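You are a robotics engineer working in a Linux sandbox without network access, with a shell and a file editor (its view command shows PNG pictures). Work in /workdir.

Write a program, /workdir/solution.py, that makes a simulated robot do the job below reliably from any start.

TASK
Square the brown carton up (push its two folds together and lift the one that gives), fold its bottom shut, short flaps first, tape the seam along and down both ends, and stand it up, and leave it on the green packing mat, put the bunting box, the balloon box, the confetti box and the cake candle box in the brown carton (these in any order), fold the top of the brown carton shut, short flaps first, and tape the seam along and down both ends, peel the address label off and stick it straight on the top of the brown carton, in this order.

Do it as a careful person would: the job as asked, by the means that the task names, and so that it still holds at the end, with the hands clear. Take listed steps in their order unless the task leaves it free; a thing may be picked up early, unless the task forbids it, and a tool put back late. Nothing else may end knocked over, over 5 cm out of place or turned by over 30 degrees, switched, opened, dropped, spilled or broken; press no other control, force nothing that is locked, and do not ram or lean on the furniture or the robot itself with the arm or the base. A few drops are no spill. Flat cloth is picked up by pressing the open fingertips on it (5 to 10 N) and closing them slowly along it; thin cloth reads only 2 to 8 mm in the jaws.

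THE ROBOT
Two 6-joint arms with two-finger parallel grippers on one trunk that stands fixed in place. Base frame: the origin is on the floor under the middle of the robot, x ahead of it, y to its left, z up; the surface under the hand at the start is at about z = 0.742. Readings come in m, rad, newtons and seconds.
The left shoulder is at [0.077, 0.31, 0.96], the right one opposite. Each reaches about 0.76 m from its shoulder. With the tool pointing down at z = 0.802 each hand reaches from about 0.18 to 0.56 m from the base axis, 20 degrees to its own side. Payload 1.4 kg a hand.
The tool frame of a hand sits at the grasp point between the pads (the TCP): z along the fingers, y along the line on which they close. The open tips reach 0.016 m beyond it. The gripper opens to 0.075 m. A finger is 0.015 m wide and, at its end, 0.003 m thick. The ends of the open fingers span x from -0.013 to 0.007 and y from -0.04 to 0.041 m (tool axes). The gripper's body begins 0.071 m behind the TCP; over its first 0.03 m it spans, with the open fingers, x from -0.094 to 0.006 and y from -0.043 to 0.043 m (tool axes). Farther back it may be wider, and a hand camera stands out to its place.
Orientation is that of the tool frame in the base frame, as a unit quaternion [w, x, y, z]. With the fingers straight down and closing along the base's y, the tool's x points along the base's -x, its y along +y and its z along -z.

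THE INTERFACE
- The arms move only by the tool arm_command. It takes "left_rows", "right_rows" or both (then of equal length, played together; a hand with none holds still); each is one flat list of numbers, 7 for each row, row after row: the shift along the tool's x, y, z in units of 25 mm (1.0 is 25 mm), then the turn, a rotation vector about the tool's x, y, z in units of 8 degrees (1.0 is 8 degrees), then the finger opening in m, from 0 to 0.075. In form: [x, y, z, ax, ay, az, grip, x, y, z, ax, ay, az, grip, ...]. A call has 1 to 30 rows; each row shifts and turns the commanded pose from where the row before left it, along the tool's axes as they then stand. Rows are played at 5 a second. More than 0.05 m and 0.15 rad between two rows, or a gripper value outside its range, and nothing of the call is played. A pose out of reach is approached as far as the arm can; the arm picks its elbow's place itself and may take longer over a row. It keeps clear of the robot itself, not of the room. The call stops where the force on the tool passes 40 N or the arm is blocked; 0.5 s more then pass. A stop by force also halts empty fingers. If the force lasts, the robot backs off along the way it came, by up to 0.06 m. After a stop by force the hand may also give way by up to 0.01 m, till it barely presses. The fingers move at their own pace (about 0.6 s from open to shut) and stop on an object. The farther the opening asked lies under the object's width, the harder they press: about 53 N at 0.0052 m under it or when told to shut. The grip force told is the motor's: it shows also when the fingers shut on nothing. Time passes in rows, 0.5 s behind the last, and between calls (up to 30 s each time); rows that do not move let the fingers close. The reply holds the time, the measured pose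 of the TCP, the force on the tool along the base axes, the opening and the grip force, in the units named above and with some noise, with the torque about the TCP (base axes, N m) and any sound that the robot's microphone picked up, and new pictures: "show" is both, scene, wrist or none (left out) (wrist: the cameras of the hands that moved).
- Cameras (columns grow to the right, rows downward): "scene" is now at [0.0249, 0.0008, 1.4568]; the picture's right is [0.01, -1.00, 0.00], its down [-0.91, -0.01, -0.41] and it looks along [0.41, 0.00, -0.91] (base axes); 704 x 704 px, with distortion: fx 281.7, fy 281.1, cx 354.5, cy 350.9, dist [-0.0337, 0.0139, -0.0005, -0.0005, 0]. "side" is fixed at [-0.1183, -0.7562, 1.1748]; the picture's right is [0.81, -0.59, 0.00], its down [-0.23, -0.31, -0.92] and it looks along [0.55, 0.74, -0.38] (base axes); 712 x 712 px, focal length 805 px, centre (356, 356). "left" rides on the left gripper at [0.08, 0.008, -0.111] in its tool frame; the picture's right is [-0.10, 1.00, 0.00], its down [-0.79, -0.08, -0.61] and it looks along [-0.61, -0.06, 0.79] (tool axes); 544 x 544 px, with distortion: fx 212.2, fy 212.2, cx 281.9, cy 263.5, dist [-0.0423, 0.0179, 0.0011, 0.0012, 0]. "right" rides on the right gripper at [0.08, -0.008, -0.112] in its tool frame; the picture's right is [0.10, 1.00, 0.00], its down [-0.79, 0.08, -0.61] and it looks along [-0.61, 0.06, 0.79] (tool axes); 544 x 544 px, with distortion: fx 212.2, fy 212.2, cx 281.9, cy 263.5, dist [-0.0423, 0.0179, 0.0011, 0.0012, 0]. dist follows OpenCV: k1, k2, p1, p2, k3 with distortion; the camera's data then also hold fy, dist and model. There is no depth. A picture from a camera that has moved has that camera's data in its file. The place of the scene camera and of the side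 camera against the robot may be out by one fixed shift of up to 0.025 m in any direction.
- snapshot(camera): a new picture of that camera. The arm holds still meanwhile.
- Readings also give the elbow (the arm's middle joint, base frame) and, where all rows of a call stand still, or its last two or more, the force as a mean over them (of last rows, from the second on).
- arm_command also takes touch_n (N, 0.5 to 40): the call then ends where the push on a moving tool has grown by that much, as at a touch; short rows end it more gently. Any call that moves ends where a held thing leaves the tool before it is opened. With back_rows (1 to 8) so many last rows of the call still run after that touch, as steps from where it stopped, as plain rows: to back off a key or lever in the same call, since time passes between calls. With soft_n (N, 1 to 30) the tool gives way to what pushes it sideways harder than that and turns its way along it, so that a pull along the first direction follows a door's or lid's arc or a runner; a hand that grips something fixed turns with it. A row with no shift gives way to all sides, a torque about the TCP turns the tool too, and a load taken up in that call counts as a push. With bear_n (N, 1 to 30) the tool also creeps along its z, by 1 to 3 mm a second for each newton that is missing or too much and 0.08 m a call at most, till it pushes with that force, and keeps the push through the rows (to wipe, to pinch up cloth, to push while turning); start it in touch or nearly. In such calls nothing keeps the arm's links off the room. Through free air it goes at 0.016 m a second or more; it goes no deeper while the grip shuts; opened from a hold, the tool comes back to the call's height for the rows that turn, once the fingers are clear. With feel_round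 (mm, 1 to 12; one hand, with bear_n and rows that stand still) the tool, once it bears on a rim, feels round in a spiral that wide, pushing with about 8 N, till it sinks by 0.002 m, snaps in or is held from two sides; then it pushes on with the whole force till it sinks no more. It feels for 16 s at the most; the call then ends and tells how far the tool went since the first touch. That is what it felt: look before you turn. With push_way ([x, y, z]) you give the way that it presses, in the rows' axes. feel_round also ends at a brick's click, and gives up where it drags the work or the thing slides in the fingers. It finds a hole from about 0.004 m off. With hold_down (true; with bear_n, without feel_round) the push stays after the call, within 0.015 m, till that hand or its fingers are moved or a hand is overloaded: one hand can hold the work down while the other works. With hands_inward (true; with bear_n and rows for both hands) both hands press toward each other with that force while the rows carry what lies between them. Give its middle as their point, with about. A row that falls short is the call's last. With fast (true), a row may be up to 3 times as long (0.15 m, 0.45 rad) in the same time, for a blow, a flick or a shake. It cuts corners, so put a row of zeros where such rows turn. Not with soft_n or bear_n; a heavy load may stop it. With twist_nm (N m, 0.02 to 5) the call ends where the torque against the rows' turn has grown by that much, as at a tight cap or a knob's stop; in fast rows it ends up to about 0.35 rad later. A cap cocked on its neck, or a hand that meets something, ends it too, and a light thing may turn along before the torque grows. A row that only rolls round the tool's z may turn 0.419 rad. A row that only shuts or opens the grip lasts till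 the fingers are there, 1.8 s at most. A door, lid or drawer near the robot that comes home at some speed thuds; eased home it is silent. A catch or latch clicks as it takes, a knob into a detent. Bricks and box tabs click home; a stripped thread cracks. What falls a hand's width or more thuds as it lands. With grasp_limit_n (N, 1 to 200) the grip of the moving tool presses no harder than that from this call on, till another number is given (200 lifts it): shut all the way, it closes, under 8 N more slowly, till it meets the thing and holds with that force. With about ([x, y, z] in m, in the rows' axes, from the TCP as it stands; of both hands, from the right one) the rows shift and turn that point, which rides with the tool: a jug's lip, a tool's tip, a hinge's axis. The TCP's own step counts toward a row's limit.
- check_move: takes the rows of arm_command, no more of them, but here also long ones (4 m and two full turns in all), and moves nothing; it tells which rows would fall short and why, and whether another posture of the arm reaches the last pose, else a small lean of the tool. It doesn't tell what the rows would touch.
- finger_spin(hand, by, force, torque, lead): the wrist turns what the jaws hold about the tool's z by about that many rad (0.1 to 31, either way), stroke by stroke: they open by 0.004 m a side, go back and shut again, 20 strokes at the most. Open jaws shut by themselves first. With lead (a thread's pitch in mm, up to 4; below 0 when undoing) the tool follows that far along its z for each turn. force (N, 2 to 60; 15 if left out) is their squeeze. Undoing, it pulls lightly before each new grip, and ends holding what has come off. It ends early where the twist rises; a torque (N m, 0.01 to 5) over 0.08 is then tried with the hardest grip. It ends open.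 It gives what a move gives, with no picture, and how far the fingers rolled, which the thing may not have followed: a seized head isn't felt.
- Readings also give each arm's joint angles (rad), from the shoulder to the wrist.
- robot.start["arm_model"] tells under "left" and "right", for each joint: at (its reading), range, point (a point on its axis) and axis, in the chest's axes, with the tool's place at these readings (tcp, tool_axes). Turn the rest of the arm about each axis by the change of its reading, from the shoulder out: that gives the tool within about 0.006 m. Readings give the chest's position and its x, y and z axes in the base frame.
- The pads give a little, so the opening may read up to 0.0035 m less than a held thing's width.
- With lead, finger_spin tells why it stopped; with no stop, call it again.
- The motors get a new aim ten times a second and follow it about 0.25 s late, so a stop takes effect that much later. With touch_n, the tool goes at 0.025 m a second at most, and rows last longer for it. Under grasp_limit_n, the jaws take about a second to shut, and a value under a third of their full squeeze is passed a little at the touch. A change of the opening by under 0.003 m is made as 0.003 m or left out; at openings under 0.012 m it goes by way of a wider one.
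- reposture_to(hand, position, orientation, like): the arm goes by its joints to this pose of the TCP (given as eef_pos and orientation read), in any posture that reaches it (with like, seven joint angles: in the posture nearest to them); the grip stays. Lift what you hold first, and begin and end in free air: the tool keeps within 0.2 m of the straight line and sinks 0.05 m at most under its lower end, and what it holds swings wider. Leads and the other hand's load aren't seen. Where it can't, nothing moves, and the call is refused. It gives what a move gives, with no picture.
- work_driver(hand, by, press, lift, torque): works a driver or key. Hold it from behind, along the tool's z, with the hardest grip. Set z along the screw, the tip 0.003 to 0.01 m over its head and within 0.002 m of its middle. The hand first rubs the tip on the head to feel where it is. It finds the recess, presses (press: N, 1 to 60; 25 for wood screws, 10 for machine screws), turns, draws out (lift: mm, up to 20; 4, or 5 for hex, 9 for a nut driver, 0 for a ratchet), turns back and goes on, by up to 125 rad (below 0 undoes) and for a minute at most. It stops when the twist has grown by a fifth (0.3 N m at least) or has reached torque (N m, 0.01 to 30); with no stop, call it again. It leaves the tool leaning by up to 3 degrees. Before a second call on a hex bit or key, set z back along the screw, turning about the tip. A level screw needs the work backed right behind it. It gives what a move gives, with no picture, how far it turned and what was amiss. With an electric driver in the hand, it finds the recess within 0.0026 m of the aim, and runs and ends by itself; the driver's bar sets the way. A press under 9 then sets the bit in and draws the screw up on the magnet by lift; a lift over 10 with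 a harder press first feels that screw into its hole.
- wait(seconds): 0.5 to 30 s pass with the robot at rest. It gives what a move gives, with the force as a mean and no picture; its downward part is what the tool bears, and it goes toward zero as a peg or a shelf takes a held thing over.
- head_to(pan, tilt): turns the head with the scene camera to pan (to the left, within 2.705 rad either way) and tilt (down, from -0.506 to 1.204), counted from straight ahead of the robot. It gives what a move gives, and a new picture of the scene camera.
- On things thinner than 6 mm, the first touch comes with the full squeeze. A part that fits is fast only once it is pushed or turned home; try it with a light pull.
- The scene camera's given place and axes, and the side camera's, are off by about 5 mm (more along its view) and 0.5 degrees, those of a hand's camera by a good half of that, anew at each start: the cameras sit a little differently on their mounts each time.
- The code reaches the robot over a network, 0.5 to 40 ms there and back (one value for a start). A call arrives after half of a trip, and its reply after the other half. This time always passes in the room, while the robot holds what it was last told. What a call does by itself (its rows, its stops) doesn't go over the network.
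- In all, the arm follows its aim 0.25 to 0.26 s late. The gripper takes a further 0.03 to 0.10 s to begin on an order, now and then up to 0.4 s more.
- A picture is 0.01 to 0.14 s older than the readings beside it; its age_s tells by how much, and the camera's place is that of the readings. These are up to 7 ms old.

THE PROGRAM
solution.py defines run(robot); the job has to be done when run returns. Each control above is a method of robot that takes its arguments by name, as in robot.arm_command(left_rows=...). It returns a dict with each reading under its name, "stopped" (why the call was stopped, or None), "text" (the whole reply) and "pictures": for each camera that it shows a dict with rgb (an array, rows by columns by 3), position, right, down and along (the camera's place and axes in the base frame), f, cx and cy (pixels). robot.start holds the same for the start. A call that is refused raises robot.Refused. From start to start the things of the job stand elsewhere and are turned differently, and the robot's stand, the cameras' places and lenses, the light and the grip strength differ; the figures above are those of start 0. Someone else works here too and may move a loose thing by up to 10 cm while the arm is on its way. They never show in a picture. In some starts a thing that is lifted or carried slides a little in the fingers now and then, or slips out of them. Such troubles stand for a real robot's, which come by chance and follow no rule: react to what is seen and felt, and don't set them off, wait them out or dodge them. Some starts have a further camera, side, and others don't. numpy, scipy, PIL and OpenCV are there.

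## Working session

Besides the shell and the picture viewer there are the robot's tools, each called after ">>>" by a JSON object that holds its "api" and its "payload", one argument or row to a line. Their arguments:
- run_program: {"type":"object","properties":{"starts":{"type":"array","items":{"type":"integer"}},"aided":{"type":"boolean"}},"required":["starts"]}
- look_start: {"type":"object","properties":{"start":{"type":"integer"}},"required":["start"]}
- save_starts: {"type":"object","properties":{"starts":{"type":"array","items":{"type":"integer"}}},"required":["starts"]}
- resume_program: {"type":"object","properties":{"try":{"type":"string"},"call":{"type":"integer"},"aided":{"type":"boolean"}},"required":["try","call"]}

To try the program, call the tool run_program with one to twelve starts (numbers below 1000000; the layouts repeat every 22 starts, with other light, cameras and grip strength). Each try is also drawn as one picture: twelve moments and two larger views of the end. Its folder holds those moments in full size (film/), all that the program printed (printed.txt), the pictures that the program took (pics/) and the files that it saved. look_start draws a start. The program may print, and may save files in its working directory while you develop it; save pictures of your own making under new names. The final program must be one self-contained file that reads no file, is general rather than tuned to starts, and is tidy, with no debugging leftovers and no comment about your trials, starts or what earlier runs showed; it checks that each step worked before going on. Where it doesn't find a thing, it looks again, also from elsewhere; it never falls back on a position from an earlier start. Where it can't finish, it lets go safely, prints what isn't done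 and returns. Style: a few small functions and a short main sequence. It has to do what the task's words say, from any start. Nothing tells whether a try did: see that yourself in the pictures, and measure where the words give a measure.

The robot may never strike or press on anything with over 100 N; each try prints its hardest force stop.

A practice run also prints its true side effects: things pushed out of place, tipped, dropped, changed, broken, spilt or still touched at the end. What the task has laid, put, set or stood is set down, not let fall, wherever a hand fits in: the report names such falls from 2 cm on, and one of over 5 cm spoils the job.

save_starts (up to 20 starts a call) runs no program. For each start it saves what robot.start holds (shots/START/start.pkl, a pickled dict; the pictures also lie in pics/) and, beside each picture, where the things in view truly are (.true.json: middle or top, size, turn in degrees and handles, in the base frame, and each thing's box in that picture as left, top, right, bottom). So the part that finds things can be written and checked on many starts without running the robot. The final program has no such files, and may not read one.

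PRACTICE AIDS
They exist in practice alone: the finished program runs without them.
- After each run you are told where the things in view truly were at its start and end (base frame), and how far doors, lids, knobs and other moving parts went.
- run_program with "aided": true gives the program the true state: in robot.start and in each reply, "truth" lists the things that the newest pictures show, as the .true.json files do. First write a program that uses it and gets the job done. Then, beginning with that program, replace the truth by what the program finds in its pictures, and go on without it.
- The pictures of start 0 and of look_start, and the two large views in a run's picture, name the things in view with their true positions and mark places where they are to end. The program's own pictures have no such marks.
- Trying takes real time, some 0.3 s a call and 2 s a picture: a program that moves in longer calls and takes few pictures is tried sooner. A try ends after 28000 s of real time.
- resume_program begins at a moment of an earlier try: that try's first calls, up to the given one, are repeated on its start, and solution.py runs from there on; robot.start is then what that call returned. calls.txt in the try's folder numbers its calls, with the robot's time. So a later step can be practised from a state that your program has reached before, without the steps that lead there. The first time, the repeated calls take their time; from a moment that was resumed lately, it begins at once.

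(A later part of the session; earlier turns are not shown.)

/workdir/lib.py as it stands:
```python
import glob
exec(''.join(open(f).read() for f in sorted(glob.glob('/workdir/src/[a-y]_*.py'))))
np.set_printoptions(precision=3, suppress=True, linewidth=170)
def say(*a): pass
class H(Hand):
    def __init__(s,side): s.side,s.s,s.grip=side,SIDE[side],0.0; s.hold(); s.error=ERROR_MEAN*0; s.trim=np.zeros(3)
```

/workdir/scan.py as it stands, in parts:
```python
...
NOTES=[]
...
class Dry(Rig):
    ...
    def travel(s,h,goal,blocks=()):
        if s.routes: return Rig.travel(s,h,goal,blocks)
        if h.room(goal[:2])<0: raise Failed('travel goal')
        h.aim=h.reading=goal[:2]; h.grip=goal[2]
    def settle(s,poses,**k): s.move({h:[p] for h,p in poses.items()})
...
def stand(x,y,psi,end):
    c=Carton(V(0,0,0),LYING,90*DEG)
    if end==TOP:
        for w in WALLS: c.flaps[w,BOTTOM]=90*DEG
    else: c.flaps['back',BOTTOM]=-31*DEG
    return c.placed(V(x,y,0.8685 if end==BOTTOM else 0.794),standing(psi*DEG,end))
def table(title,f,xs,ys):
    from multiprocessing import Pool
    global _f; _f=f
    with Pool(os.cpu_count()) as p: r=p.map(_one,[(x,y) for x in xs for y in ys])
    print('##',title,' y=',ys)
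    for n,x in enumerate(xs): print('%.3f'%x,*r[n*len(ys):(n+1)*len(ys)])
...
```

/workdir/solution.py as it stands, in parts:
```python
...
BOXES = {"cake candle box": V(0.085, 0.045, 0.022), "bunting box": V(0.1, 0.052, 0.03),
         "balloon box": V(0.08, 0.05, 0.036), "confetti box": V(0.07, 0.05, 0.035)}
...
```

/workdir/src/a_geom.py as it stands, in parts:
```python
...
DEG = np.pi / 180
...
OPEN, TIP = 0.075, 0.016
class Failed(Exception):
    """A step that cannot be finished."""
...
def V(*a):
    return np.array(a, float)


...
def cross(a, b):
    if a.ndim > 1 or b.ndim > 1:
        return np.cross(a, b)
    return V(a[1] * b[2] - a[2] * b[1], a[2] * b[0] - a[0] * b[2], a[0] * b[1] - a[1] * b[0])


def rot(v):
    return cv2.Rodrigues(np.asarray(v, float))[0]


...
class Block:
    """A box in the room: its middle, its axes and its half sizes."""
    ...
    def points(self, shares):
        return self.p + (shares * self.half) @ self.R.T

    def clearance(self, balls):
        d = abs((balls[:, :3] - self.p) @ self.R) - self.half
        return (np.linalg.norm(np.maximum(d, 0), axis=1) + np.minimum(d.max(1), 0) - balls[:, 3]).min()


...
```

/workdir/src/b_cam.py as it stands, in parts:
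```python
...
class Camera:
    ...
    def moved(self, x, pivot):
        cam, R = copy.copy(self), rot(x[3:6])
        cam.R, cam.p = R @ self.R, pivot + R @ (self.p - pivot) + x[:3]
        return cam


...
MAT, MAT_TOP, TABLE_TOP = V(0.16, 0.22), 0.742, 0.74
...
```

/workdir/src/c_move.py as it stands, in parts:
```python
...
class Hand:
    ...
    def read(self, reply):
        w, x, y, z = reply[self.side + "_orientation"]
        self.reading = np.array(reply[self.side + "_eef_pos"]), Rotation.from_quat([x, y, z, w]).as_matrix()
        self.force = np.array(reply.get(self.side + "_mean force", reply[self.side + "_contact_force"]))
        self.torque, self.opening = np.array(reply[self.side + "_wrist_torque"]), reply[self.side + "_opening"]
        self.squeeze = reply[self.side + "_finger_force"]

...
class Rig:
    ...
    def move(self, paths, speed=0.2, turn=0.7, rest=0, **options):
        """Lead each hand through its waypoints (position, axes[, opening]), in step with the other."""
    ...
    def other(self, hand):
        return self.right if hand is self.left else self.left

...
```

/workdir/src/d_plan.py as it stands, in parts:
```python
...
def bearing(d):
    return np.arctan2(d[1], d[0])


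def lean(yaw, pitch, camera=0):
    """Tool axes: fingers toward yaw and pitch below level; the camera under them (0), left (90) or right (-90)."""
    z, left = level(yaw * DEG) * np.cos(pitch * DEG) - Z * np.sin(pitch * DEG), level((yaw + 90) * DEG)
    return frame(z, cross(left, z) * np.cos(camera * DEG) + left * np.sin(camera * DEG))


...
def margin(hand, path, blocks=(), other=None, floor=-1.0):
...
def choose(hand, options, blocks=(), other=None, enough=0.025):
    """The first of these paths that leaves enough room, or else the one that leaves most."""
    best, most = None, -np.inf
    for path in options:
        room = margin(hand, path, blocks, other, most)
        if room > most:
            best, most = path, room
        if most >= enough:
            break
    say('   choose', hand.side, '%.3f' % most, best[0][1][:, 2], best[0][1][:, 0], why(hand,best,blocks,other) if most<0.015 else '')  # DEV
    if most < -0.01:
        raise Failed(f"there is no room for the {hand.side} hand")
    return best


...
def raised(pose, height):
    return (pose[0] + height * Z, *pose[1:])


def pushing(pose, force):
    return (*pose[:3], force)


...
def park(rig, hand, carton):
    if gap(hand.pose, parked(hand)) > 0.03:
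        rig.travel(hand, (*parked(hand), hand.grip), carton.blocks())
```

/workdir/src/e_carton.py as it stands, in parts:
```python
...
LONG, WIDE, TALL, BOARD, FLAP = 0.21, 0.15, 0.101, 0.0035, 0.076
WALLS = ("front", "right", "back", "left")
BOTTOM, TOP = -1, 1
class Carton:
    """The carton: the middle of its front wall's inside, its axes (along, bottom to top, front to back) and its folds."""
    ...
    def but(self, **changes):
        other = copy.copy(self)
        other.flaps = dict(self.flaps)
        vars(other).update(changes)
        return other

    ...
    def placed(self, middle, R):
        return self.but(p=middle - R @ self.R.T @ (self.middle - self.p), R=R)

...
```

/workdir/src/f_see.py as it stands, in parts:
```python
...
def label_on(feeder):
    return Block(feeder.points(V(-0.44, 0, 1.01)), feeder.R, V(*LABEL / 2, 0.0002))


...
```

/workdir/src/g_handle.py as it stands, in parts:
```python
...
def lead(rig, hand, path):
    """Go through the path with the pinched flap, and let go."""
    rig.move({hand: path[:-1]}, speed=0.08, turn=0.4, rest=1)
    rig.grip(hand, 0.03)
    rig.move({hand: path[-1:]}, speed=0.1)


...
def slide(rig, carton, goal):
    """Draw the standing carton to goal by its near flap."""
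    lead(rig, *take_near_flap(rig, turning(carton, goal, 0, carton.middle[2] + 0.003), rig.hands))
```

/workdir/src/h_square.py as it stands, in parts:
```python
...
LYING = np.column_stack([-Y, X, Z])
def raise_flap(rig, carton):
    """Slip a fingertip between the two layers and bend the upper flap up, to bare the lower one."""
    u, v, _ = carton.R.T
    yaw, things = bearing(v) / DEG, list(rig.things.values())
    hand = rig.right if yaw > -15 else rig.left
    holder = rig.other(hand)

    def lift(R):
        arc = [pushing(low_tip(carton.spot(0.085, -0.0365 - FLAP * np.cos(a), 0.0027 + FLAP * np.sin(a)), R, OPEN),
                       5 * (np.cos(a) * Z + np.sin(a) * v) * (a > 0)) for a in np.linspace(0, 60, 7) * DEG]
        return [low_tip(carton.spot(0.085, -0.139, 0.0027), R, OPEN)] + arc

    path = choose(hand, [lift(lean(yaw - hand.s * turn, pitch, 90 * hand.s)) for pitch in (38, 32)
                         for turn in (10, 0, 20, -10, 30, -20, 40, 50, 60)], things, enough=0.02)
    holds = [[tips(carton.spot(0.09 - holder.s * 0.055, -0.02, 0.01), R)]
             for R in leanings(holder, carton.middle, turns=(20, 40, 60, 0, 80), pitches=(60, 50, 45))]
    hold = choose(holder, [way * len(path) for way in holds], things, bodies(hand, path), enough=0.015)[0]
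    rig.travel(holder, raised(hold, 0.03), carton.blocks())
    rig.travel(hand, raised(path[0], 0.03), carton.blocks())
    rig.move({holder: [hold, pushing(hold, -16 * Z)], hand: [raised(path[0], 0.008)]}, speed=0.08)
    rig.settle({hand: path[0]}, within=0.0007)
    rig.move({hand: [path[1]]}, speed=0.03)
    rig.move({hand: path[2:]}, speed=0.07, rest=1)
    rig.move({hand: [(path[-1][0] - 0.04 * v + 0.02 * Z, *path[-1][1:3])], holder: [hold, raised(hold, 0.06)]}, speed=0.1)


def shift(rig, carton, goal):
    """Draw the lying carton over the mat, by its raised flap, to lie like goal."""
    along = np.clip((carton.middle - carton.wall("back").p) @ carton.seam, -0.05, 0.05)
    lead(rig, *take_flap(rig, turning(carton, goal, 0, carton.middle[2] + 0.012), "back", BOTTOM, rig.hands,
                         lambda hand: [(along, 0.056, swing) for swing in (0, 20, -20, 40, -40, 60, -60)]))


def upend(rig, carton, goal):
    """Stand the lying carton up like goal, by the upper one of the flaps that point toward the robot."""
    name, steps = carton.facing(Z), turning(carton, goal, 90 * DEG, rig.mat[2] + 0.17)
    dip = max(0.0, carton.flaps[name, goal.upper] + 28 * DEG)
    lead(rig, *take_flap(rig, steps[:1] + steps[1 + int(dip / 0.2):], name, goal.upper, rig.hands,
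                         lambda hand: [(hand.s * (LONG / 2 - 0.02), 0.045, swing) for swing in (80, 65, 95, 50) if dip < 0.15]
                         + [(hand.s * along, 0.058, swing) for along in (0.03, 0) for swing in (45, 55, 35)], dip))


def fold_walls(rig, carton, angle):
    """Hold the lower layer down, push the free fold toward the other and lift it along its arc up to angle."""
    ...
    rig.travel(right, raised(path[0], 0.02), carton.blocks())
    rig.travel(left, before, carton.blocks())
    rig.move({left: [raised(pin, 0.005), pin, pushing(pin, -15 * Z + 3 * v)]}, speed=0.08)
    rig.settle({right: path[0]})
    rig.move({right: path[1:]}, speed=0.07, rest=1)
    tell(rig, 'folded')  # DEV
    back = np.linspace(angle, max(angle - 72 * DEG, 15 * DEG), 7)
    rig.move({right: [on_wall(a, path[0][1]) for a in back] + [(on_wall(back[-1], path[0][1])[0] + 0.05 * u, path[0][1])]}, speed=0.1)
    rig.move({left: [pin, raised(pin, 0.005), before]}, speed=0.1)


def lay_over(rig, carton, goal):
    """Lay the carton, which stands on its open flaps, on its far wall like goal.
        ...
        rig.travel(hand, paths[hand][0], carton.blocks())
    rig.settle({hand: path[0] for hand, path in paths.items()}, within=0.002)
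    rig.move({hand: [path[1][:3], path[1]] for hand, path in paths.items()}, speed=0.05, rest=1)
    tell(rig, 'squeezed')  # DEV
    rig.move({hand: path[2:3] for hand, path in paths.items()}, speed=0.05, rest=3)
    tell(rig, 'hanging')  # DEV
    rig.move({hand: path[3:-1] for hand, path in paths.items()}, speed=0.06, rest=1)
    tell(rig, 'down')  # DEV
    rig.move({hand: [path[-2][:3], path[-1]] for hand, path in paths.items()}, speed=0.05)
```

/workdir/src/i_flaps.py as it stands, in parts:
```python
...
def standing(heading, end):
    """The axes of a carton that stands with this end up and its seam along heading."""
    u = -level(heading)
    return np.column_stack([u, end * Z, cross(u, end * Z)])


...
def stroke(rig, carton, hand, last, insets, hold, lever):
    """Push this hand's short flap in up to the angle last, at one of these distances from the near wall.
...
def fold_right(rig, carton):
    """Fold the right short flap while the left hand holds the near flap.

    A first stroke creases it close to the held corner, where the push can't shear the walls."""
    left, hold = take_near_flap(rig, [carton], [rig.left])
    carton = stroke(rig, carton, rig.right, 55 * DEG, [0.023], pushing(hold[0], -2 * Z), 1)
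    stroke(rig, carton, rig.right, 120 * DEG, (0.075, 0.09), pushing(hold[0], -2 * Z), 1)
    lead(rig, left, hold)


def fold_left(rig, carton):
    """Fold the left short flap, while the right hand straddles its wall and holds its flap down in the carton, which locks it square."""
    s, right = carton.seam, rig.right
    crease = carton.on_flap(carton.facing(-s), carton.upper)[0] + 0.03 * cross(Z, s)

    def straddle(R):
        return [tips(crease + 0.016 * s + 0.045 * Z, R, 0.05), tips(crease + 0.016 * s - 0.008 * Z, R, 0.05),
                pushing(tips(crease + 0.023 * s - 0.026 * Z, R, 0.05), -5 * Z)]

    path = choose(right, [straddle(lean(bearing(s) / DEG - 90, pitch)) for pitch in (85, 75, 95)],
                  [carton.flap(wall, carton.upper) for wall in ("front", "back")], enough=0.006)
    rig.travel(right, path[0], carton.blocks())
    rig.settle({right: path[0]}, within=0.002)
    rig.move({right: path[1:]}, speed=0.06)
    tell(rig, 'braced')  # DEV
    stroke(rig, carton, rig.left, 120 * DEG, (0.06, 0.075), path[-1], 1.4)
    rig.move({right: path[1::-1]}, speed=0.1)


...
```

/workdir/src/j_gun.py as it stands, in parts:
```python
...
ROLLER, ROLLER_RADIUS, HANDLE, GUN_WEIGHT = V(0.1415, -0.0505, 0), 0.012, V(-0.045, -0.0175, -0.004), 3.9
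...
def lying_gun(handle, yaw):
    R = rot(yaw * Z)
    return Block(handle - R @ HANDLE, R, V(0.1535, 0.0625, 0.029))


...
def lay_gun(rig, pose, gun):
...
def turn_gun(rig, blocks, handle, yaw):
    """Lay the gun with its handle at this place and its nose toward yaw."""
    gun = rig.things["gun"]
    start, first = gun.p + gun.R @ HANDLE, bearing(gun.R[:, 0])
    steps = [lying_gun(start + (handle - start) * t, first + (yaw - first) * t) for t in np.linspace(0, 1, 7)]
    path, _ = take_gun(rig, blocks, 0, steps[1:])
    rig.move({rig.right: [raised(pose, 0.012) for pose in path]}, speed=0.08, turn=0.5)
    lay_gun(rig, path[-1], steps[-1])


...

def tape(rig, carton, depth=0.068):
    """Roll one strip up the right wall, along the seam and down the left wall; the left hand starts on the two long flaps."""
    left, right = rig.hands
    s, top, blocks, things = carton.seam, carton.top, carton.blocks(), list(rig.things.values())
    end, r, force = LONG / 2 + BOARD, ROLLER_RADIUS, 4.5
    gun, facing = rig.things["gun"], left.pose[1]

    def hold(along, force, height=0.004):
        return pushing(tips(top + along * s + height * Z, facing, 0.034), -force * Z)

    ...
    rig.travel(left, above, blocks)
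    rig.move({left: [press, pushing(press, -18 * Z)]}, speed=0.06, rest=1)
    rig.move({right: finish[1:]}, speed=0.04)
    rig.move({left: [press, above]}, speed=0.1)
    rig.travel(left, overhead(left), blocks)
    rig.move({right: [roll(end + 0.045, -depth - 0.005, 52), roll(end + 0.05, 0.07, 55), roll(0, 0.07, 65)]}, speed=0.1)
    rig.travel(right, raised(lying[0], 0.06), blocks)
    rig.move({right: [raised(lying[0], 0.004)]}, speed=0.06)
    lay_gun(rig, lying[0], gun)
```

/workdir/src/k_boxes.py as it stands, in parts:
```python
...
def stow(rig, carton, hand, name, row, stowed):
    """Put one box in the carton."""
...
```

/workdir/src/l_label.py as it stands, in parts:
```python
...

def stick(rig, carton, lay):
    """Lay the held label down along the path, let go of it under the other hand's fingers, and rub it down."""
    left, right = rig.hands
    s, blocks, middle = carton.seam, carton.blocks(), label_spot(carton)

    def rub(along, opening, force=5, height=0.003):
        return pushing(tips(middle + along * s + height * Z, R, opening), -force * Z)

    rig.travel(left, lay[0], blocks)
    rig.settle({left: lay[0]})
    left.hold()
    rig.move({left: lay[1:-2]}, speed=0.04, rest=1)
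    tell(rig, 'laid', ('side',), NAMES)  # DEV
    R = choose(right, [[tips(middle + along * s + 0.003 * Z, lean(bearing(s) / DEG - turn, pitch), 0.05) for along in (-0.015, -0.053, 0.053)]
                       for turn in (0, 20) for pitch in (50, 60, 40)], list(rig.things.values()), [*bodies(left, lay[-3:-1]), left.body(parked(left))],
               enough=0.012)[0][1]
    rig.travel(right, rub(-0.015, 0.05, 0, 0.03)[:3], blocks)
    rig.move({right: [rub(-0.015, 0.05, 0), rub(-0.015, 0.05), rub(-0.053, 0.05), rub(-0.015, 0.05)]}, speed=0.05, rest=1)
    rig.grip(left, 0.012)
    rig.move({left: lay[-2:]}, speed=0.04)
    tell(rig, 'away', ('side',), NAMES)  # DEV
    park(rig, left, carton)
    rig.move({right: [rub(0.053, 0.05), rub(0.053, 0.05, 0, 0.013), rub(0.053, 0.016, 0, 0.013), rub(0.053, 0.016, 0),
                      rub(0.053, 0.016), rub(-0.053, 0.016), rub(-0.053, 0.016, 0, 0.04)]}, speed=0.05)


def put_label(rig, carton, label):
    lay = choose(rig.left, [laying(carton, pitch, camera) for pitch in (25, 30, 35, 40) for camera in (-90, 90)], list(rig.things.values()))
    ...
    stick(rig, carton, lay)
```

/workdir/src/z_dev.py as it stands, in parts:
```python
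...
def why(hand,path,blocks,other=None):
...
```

View /workdir/v/lay.png

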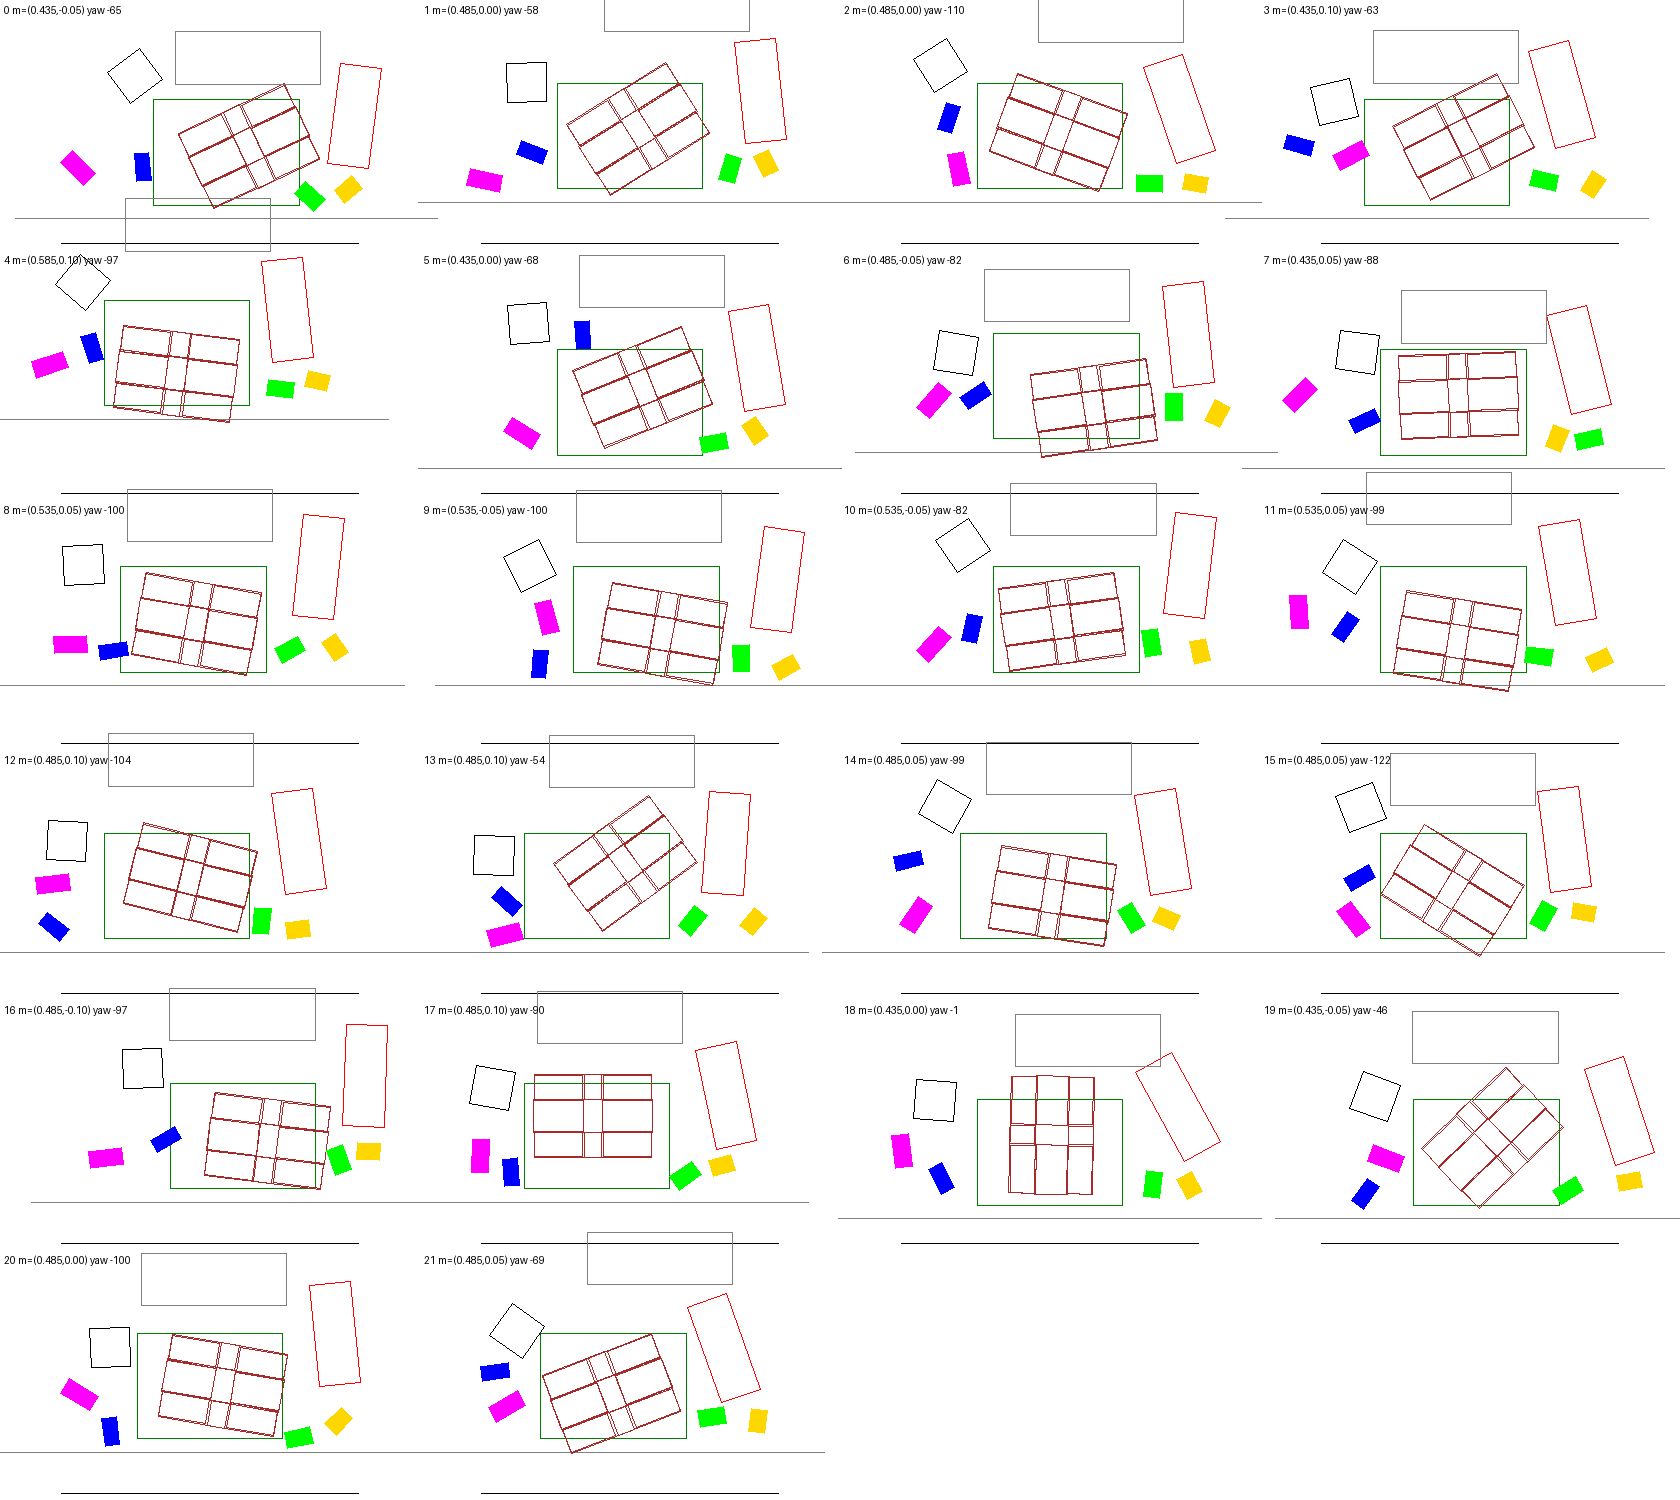

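```bash
cd /workdir; cat > k17.py <<'E'
from scan import *
M=(0.485,0,0.742)
def load(x,y,psi=90):
    rig=Dry(M); c=stand(x,y,psi,TOP); L,R=rig.hands; st=[]
    for n,h,row in zip(BOXES,(L,L,R,R),(1,-1,1,-1)):
        rig.things[n]=Block(V(0.45,0.4*h.s,0.74+BOXES[n][2]/2),np.eye(3),BOXES[n]/2); st.append(stow(rig,c,h,n,row,st))
table('load',load,(0.44,0.47,0.49,0.51),(-0.04,-0.02,0,0.02))
table('load 105',lambda x,y:load(x,y,105),(0.44,0.47,0.49),(-0.04,-0.02,0,0.02))
def over(x,y):
    c=stand(x,y,105,BOTTOM)
    for w in WALLS: c.flaps[w,BOTTOM]=90*DEG
    g=c.placed(V(x+0.04,y+0.03,0.8205),rot(Y*np.pi/2)@standing(90*DEG,BOTTOM)); lay_over(Dry(M),c,g)
table('over',over,(0.47,0.495,0.51),(-0.1,-0.08,-0.05,-0.03))
def up(x,y):
    c=stand(x,y,105,BOTTOM)
    for w in WALLS: c.flaps[w,BOTTOM]=90*DEG
    g=c.placed(V(x+0.04,y-0.02,0.8205),rot(Y*np.pi/2)@standing(90*DEG,BOTTOM))
    upend(Dry(M),g,c.placed(V(x,y,0.794),rot(Y*np.pi)@standing(90*DEG,BOTTOM)))
table('up',up,(0.44,0.47,0.495,0.51),(-0.04,-0.02,0,0.02))
def lab(x,y):
    c=stand(x,y,105,TOP)
    for w in WALLS: c.flaps[w,TOP]=90*DEG
    put_label(Dry(M),c,Block(V(0.562,0.345,0.8155),rot(-8*DEG*Z),V(0.057,0.038,0)))
table('label',lab,(0.46,0.48,0.5,0.535),(-0.1,-0.07,-0.04,0.0))
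E
time python3 k17.py
```

```text
## load  y= (-0.04, -0.02, 0, 0.02)
0.440    4 blk12/ball2@4     4 blk12/ball2@4     6                   6               
0.470    2 blk12/ball2@4     5 blk2/ball13@4     5 blk2/ball13@4     5 blk2/ball13@4 
0.490    X e bunting box     4 blk2/ball13@4     1 blk7/ball32@2     X e confetti box
0.510    X reach@0           X reach@0           X e bunting box     X reach@0       
## load 105  y= (-0.04, -0.02, 0, 0.02)
0.440    2 blk5/ball33@4     2 blk5/ball33@4     4 blk12/ball2@4     X e confetti box
0.470    4 blk12/ball2@4     X e confetti box    X e confetti box    X reach@0       
0.490    X e confetti box    X reach@0           X reach@0           X reach@0       
## over  y= (-0.1, -0.08, -0.05, -0.03)
0.470   42                  60                  60                  61               
0.495   36                  54                  60                  61               
0.510   30                  49                  60                  61               
## up  y= (-0.04, -0.02, 0, 0.02)
0.440   35                  24                  19                  26               
0.470   19                  19                  18                  19               
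0.495    X r:reach@8         X r:reach@8         X r:reach@8         X l:reach@8     
0.510    X r:reach@8         X r:reach@8         X r:reach@8         X l:reach@8     
## label  y= (-0.1, -0.07, -0.04, 0.0)
0.460   51                  59                  59                  59               
0.480   49                  59                  59                  59               
0.500   47                  55                  59                  47               
0.535   24                  26                  23                  18               
real	0m11.587s
user	0m21.022s
sys	0m0.220s
```

```bash
cd /workdir; python3 - <<'E'
import re
def sub(f,a,b,n=1):
    s=open(f).read(); assert a in s,(f,a); open(f,'w').write(s.replace(a,b) if n==0 else s.replace(a,b,n))
sub('src/h_square.py','''holder: [hold, raised(hold, 0.06)]}, speed=0.1)
''','''holder: [hold, raised(hold, 0.06)]}, speed=0.1)
    return carton.but(flaps={**carton.flaps, ("back", BOTTOM): -32 * DEG})
''')
sub('src/h_square.py','''(0, 20, -20, 40, -40, 60, -60)]))
''','''(0, 20, -20, 40, -40, 60, -60)]))
    return goal
''')
sub('src/h_square.py','''for swing in (45, 55, 35)], dip))
''','''for swing in (45, 55, 35)], dip))
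    return goal
''')
sub('src/h_square.py','''raised(pin, 0.005), before]}, speed=0.1)
''','''raised(pin, 0.005), before]}, speed=0.1)
    return carton.but(skew=angle - 57 * DEG)
''')
sub('src/h_square.py','''path[-1]] for hand, path in paths.items()}, speed=0.05)
''','''path[-1]] for hand, path in paths.items()}, speed=0.05)
    return goal
''')
sub('src/g_handle.py','''carton.middle[2] + 0.003), rig.hands))
''','''carton.middle[2] + 0.003), rig.hands))
    return goal
''')
sub('src/i_flaps.py','''    stroke(rig, carton, rig.right, 120 * DEG, (0.075, 0.09), pushing(hold[0], -2 * Z), 1)
    lead(rig, left, hold)
''','''    carton = stroke(rig, carton, rig.right, 120 * DEG, (0.075, 0.09), pushing(hold[0], -2 * Z), 1)
    lead(rig, left, hold)
    return carton
''')
sub('src/i_flaps.py','''    stroke(rig, carton, rig.left, 120 * DEG, (0.06, 0.075), path[-1], 1.4)
    rig.move({right: path[1::-1]}, speed=0.1)
''','''    carton = stroke(rig, carton, rig.left, 120 * DEG, (0.06, 0.075), path[-1], 1.4)
    rig.move({right: path[1::-1]}, speed=0.1)
    return carton
''')
sub('src/j_gun.py','depth=0.068','depth=0.055')
sub('src/j_gun.py','''    lay_gun(rig, lying[0], gun)
''','''    lay_gun(rig, lying[0], gun)
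    return carton
''')
sub('src/j_gun.py','''    rig.move({rig.right: [raised(pose, 0.012) for pose in path]}, speed=0.08, turn=0.5)
''','''    rig.move({rig.right: [raised(pose, 0.05) for pose in path] + [raised(path[-1], 0.01)]}, speed=0.08, turn=0.5)
''')
sub('src/l_label.py',", ('side',), NAMES)",")",0)
sub('src/l_label.py','''    rig.move({right: [rub(-0.015, 0.05, 0), rub(-0.015, 0.05), rub(-0.053, 0.05), rub(-0.015, 0.05)]}, speed=0.05, rest=1)
''','''    rig.move({right: wipe(-0.015, -0.053, 0.05) + [rub(-0.015, 0.05, 0, 0.013), rub(-0.015, 0.05, 0), rub(-0.015, 0.05)]}, speed=0.05, rest=1)
''')
sub('src/l_label.py','''    rig.move({right: [rub(0.053, 0.05), rub(0.053, 0.05, 0, 0.013), rub(0.053, 0.016, 0, 0.013), rub(0.053, 0.016, 0),
                      rub(0.053, 0.016), rub(-0.053, 0.016), rub(-0.053, 0.016, 0, 0.04)]}, speed=0.05)
''','''    rig.move({right: [rub(-0.015, 0.05, 0, 0.013), *wipe(0.053, -0.053, 0.05), *wipe(0.053, -0.053, 0.016), rub(-0.053, 0.016, 0, 0.04)]}, speed=0.05)
    return carton
''')
sub('src/l_label.py','''    rig.travel(left, lay[0], blocks)
''','''    def wipe(start, end, opening):
        return [rub(start, opening, 0, 0.013), rub(start, opening, 0), rub(start, opening), rub(end, opening), rub(end, opening, 0, 0.013)]

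    rig.travel(left, lay[0], blocks)
''')
sub('src/l_label.py','    stick(rig, carton, lay)\n','    return stick(rig, carton, lay)\n')
E
cat > src/k_boxes.py <<'E'


# ---------------------------------------------------------------- the boxes

def box_grip(box, pitch, along, opening):
    """The pose that has the box between the pads, along so far from its middle, the fingers pointing down toward its x."""
    return box.p + box.R @ V(along, 0, max(box.half[2] - 0.008, 0.019 - box.half[2])), box.R @ lean(0, pitch), opening


def both_ways(box):
    return box, Block(box.p, box.R @ rot(np.pi * Z), box.half)


def filling(box):
    """Balls of no size all over the box."""
    return np.column_stack([box.points(np.array(list(product((-1, -0.5, 0, 0.5, 1), (-1, 0, 1), (-1, 1))))), np.zeros(30)])


def take_box(rig, hand, name, pose, blocks):
    """Grip the box in this pose and lift it; tell whether it came."""
    box = rig.things.pop(name)
    rig.travel(hand, raised(pose, 0.06), [box, *blocks])
    rig.settle({hand: raised(pose, 0.035)}, within=0.002)
    rig.move({hand: [pose]}, speed=0.08, rest=1)
    rig.grip(hand, 0.0, grasp_limit_n=12)
    corners = box.points(np.array(list(product((-1, 0, 1), (-1, 1), (-1, 1)))))
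    hand.hold(np.column_stack([(corners - pose[0]) @ pose[1], np.zeros(len(corners))]), 0.4)
    rig.move({hand: [raised(pose, 0.06)[:2]]}, speed=0.1)
    say('   box grip', name, hand.opening, hand.force)  # DEV
    return abs(hand.opening - 2 * box.half[1]) < 0.006


def put_box(rig, hand, path, blocks):
    """Lower the held box along the path, let go, and come back up."""
    rig.travel(hand, (*path[0][:2], 0.0), blocks)
    rig.settle({hand: path[0][:2]}, within=0.002)
    rig.move({hand: [pose[:2] for pose in path[1:]]}, speed=0.08, rest=1)
    hand.hold()
    rig.grip(hand, path[-1][2])
    rig.move({hand: path[-2::-1]}, speed=0.1)


def easy_to_take(hand, box, around):
    """Whether the slanting grip with which a box is laid in the carton has room here."""
    return any(margin(hand, [pick, raised(pick, 0.06)], around, floor=0.006) > 0.006
               for pick in [box_grip(side, 47, 0.015, OPEN) for side in both_ways(box)])


def set_aside(rig, hand, name, blocks, reserved):
    """Move the box, if need be, to the nearest spot outside the reserved blocks from which it is easy to take."""
    box, others = rig.things[name], [thing for key, thing in rig.things.items() if key != name]

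    def fits(there):
        return (min(block.clearance(filling(there)) for block in reserved) > 0.012
                and easy_to_take(hand, there, [*others, *reserved[1:]]))

    def free(there):
        P = filling(there)[:, :3] - rig.mat
        return (P[:, 0].min() > -0.185 and abs(P[:, 1]).max() < 0.625
                and min(block.clearance(filling(there)) for block in others + blocks) > 0.035 and fits(there))

    if fits(box):
        return
    spots = [Block(V(x, hand.s * y, box.p[2]), rot(yaw * DEG * Z), box.half)
             for x in rig.mat[0] + np.arange(-0.15, 0.2, 0.02) for y in np.arange(0.25, 0.62, 0.025) for yaw in (0, 90, 45, -45)]
    spots.sort(key=lambda there: np.linalg.norm(there.p - box.p) - 0.5 * abs(there.p[1]))
    ways = ([raised(box_grip(start, pitch, 0, OPEN), 0.06), box_grip(start, pitch, 0, OPEN),
             raised(box_grip(end, pitch, 0, OPEN), 0.06), raised(box_grip(end, pitch, 0, OPEN), 0.002)]
            for there in filter(free, spots) for pitch in (85, 65, 45) for start in both_ways(box) for end in both_ways(there))
    path = choose(hand, ways, others + blocks, enough=0.006)
    take_box(rig, hand, name, path[1], blocks)
    put_box(rig, hand, path[2:], blocks)
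    turn = path[3][1] @ path[1][1].T
    rig.things[name] = Block(V(*path[3][0][:2], box.p[2]), turn @ box.R, box.half)


def stowing(hand, carton, box, row):
    """Ways to lay a box flat in the carton's half that is farther from the hand, in the far row (1) or the near one (-1)."""
    onward, away = -hand.s * carton.seam, cross(carton.seam, Z)
    middle = carton.middle + onward * (LONG / 2 - 0.009 - box.half[0]) - (TALL / 2 - 1.5 * BOARD - box.half[2]) * Z
    places = ((0.038, 15), (0.034, 12), (0.03, 8)) if row > 0 else ((0.027, 6), (0.023, 0))
    for (across, tilt), pitch, grip in product(places, (50, 45, 55, 40), (0.064, 0.056, 0.072)):
        there = Block(middle + row * across * away + box.half[1] * np.sin(tilt * DEG) * Z,
                      rot(row * tilt * DEG * -carton.seam) @ rot(bearing(onward) * Z), box.half)
        along = min(grip - (middle - carton.middle) @ onward, box.half[0] - 0.012)
        pose = box_grip(there, pitch, along, 2 * box.half[1] + 0.006)
        yield there, (pitch, along), [(pose[0] + height * Z - row * away * inward, *pose[1:])
                                      for height, inward in ((0.195, across), (0.14, across), (0.09, 0.7 * across), (0.045, 0.005), (0, 0))]


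def stow(rig, carton, hand, name, row, stowed):
    """Put one box in the carton."""
    box, blocks = rig.things[name], carton.blocks()
    around = [thing for key, thing in rig.things.items() if key != name] + blocks
    offers = []
    for there, grip, path in stowing(hand, carton, box, row):
        room = margin(hand, path, blocks + stowed, floor=-0.005)
        for side in both_ways(box):
            pick = box_grip(side, *grip, OPEN)
            offers.append((min(room + 0.005, margin(hand, [pick, raised(pick, 0.06)], around)), pick, there, path))
    room, pick, there, path = max(offers, key=lambda offer: offer[0])
    say('   stow', name, '%.3f' % room, why(hand, path, blocks + stowed), '|', why(hand, [pick, raised(pick, 0.06)], around))  # DEV
    if room < 0:
        raise Failed(f"the {name} can't be reached")
    take_box(rig, hand, name, pick, blocks)
    put_box(rig, hand, path, blocks)
    return Block(V(*there.p[:2], rig.mat[2] + 2 * BOARD + box.half[2]), rot(bearing(carton.seam) * Z), box.half - 0.004 * Y)
E
cat > src/m_job.py <<'E'


# ---------------------------------------------------------------- the job

def gun_rest(rig):
    """Where the gun lies between its uses, so that the right hand can take it for taping."""
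    return lying_gun(V(max(0.47, rig.mat[0] - 0.06), -0.38, TABLE_TOP + 0.025), -85 * DEG)


def by_side(rig):
    """The boxes, with the hand that takes each and its row in the carton."""
    names = sorted(BOXES, key=lambda name: -rig.things[name].p[1])
    return [(name, hand, row) for hand, pair in zip(rig.hands, (names[:2], names[2:]))
            for name, row in zip(sorted(pair, key=list(BOXES).index), (1, -1))]


def make_room(rig, carton):
    low, high = min(rig.mat[1] - 0.29, -0.26), max(rig.mat[1] + 0.25, 0.24)
    reserved = [Block(V(0.5, (low + high) / 2, TABLE_TOP), np.eye(3), V(0.4, (high - low) / 2, 0.04)), gun_rest(rig)]
    for name, hand, _ in sorted(by_side(rig), key=lambda box: -abs(rig.things[box[0]].p[1])):
        set_aside(rig, hand, name, carton.blocks(), reserved)
    return carton


def square_up(rig, carton):
    x = np.clip(rig.mat[0] - 0.04, 0.48, 0.52)
    carton = see(rig, raise_flap(rig, carton))
    for y, angle in ((0.075, 88), (-0.03, 143)):
        carton = see(rig, shift(rig, carton, carton.but(p=V(x, rig.mat[1] + y, carton.p[2]), R=LYING)))
        carton = see(rig, fold_walls(rig, carton, angle * DEG))
    return carton


def bottom_up(rig, carton):
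    rest = gun_rest(rig)
    turn_gun(rig, carton.blocks(), rest.p + rest.R @ HANDLE, bearing(rest.R[:, 0]))
    x = max(0.47, rig.mat[0] - 0.09)
    return see(rig, upend(rig, carton, carton.placed(V(x, -0.05 - 1.2 * (x - 0.47), MAT_TOP + TALL / 2 + FLAP), standing(105 * DEG, BOTTOM))))


def close(rig, carton):
    for fold in (fold_right, fold_left, tuck, fold_long, tape):
        carton = see(rig, fold(rig, carton))
    return carton


def stand_up(rig, carton):
    level_with = standing(90 * DEG, BOTTOM)
    carton = see(rig, lay_over(rig, carton, carton.placed(V(*carton.middle[:2] + (0.04, 0.03), MAT_TOP + WIDE / 2 + BOARD), rot(Y * np.pi / 2) @ level_with)))
    x = np.clip(rig.mat[0] - 0.07, 0.445, 0.475)
    return see(rig, upend(rig, carton, carton.placed(V(x, 0, MAT_TOP + (TALL + BOARD) / 2), rot(Y * np.pi) @ level_with)))


def fill(rig, carton):
    stowed = []
    for name, hand, row in by_side(rig):
        park(rig, rig.other(hand), carton)
        stowed.append(stow(rig, carton, hand, name, row, stowed))
        carton = see(rig, carton)
    x = np.clip(rig.mat[0] - 0.052, 0.46, 0.495)
    y = np.clip(rig.mat[1] - 0.092, -0.05, 0.008 - 1.3 * max(x - 0.47, 0))
    return see(rig, slide(rig, carton, carton.placed(V(x, y, carton.middle[2]), rot((105 * DEG - bearing(carton.seam)) * Z) @ carton.R)))


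def label(rig, carton):
    park(rig, rig.right, carton)
    return see(rig, put_label(rig, carton, label_on(rig.things["feeder"])))


def tidy(rig, carton):
    turn_gun(rig, carton.blocks(), rig.home.p + rig.home.R @ HANDLE, bearing(rig.home.R[:, 0]))
    for hand in rig.hands:
        park(rig, hand, carton)
    return carton


STAGES = [make_room, square_up, bottom_up, close, stand_up, fill, close, label, tidy]
E
cat > k18.py <<'E'
from scan import *
import pickle,sys,traceback,time
from multiprocessing import Pool
LAY=pickle.load(open('LAY.pkl','rb')); lib.see=lambda rig,c,*a,**k:c
Dry.routes='-r' in sys.argv
def one(i):
    d=LAY[i]; rig=Dry(d['mat']); rig.things={k:Block(*b) for k,b in d['things'].items()}; rig.home=rig.things['gun']; c=Carton(*d['carton']); out=[]; t0=time.time()
    for st in lib.STAGES:
        NOTES.clear()
        try: c=st(rig,c)
        except Failed as e: out.append('FAIL %s: %s %s %s'%(st.__name__,e,[f.name for f in traceback.extract_tb(sys.exc_info()[2])][2:],NOTES[-1:])); break
        bad=[(round(v*1000),t.split(' ')[0]) for v,t in NOTES if v<0.004 and not(st is close and t.startswith('r:blk') and v>-0.007)]
        if bad: out.append('%s %s'%(st.__name__,bad))
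        if st is make_room: moved={k:(b.p,b.R,b.half) for k,b in rig.things.items()}; out.append('moved %d'%sum(not np.allclose(moved[k][0],d['things'][k][0]) for k in BOXES))
    return '%d %s %.0fs '%(i,d['mat'][:2],time.time()-t0)+'; '.join(out)
with Pool(2) as p:
    for r in p.imap(one,[int(a) for a in sys.argv[1:] if a[0]!='-'] or range(22)): print(r,flush=True)
E
time python3 k18.py
```

```text
0 [ 0.435 -0.05 ] 2s moved 2; FAIL label: there is no room for the left hand ['put_label', 'peel', 'choose'] [(-0.02, 'l:blk0/ball32@0 -0.020')]
1 [0.485 0.   ] 2s moved 3
2 [0.485 0.   ] 2s moved 3
3 [0.435 0.1  ] 3s moved 3
4 [0.585 0.1  ] 2s FAIL make_room: there is no room for the left hand ['set_aside', 'choose'] [(-1.022, 'l:reach@0 -1.022')]
5 [0.435 0.   ] 2s moved 2
6 [ 0.485 -0.05 ] 3s moved 3; square_up [(-2, 'r:plinth/ball29@0'), (-4, 'r:plinth/ball32@0')]
7 [0.435 0.05 ] 3s moved 3multiprocessing.pool.RemoteTraceback: 
"""
Traceback (most recent call last):
  File "/workdir/k18.py", line 10, in one
    try: c=st(rig,c)
           ~~^^^^^^^
  File "<string>", line 1522, in make_room
  File "<string>", line 1391, in set_aside
  File "<string>", line 601, in choose
TypeError: 'NoneType' object is not subscriptable
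"""

The above exception was the direct cause of the following exception:

Traceback (most recent call last):
  File "/workdir/k18.py", line 17, in <module>
    for r in p.imap(one,[int(a) for a in sys.argv[1:] if a[0]!='-'] or range(22)): print(r,flush=True)
             ~~~~~~^^^^^^^^^^^^^^^^^^^^^^^^^^^^^^^^^^^^^^^^^^^^^^^^^^^^^^^^^^^^^^
TypeError: 'NoneType' object is not subscriptable

real	0m10.553s
user	0m20.468s
sys	0m0.097s
```

```bash
cd /workdir; sed -i "s/    say('   choose', hand.side, '%.3f' % most, best\[0\]/    best and say('   choose', hand.side, '%.3f' % most, best[0]/" src/d_plan.py; time python3 k18.py | tail -14; python3 - <<'E'
import pickle,numpy as np
np.set_printoptions(precision=3,suppress=True)
L=pickle.load(open('/workdir/LAY.pkl','rb'))
for i in (0,4,8,9,10,11,16): print(i,L[i]['mat'],*[(k[:4],b[0][:2],round(np.degrees(np.arctan2(b[1][1,0],b[1][0,0])))) for k,b in L[i]['things'].items()])
E
```

```text
8 [0.535 0.05 ] 1s FAIL make_room: there is no room for the right hand ['set_aside', 'choose'] []
9 [ 0.535 -0.05 ] 1s FAIL make_room: there is no room for the right hand ['set_aside', 'choose'] [(0.038, 'r:')]
10 [ 0.535 -0.05 ] 1s FAIL make_room: there is no room for the right hand ['set_aside', 'choose'] [(0.031, 'r:')]
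11 [0.535 0.05 ] 1s FAIL make_room: there is no room for the right hand ['set_aside', 'choose'] []
12 [0.485 0.1  ] 3s moved 2
13 [0.485 0.1  ] 3s moved 4
14 [0.485 0.05 ] 2s FAIL make_room: there is no room for the left hand ['set_aside', 'choose'] [(-0.981, 'l:reach@0 -0.981')]
15 [0.485 0.05 ] 0s moved 4; FAIL square_up: there is no room for the right hand ['fold_walls', 'choose'] [(-0.012, 'r:blk1/ball24@0 -0.012')]
16 [ 0.485 -0.1  ] 1s FAIL make_room: there is no room for the right hand ['set_aside', 'choose'] [(0.022, 'r:')]
17 [0.485 0.1  ] 4s make_room [(2, 'r:blk3/ball9@1')]; moved 3
18 [0.435 0.   ] 0s moved 1; FAIL square_up: there is no room for the right hand ['raise_flap', 'choose'] [(-1.283, 'r:J6@0 -1.283')]
19 [ 0.435 -0.05 ] 3s moved 3
20 [0.485 0.   ] 2s moved 2
21 [0.485 0.05 ] 0s moved 2; FAIL square_up: there is no room for the right hand ['fold_walls', 'choose'] [(-0.014, 'r:blk3/ball24@0 -0.014')]
0 [ 0.435 -0.05   0.742] ('cake', array([0.391, 0.204]), 4) ('bunt', array([0.388, 0.401]), 44) ('ball', array([ 0.301, -0.303]), 47) ('conf', array([ 0.323, -0.419]), -50) ('feed', array([0.668, 0.227]), 37) ('gun', array([ 0.546, -0.438]), -7) ('boar', array([ 0.722, -0.115]), 0)
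4 [0.585 0.1   0.742] ('cake', array([0.601, 0.357]), 18) ('bunt', array([0.55 , 0.485]), -72) ('ball', array([ 0.476, -0.213]), 83) ('conf', array([ 0.501, -0.326]), 75) ('feed', array([0.799, 0.386]), -40) ('gun', array([ 0.717, -0.236]), 6) ('boar', array([0.973, 0.036]), 0)
8 [0.535 0.05  0.742] ('cake', array([0.441, 0.292]), -81) ('bunt', array([0.46 , 0.423]), -87) ('ball', array([ 0.444, -0.242]), -61) ('conf', array([ 0.451, -0.379]), 34) ('feed', array([0.701, 0.384]), 3) ('gun', array([ 0.694, -0.329]), -6) ('boar', array([0.851, 0.029]), 0)
9 [ 0.535 -0.05   0.742] ('cake', array([0.401, 0.274]), -5) ('bunt', array([0.541, 0.252]), 15) ('ball', array([ 0.418, -0.338]), 1) ('conf', array([ 0.391, -0.472]), -61) ('feed', array([0.697, 0.303]), 27) ('gun', array([ 0.657, -0.448]), -8) ('boar', array([ 0.848, -0.058]), 0)
10 [ 0.535 -0.05   0.742] ('cake', array([0.508, 0.236]), -12) ('bunt', array([0.46 , 0.352]), -42) ('ball', array([ 0.465, -0.307]), 8) ('conf', array([ 0.439, -0.454]), 12) ('feed', array([0.759, 0.263]), 34) ('gun', array([ 0.699, -0.424]), -7) ('boar', array([ 0.869, -0.101]), 0)
11 [0.535 0.05  0.742] ('cake', array([0.513, 0.377]), -34) ('bunt', array([0.558, 0.518]), 3) ('ball', array([ 0.425, -0.209]), 82) ('conf', array([ 0.413, -0.391]), -65) ('feed', array([0.695, 0.364]), -33) ('gun', array([ 0.678, -0.296]), 10) ('boar', array([0.901, 0.093]), 0)
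16 [ 0.485 -0.1    0.742] ('cake', array([0.475, 0.133]), -60) ('bunt', array([0.418, 0.315]), -83) ('ball', array([ 0.413, -0.391]), 19) ('conf', array([ 0.438, -0.481]), -93) ('feed', array([0.69 , 0.204]), 2) ('gun', array([ 0.668, -0.47 ]), -2) ('boar', array([ 0.854, -0.098]), 0)
real	0m22.204s
user	0m41.763s
sys	0m0.133s
```

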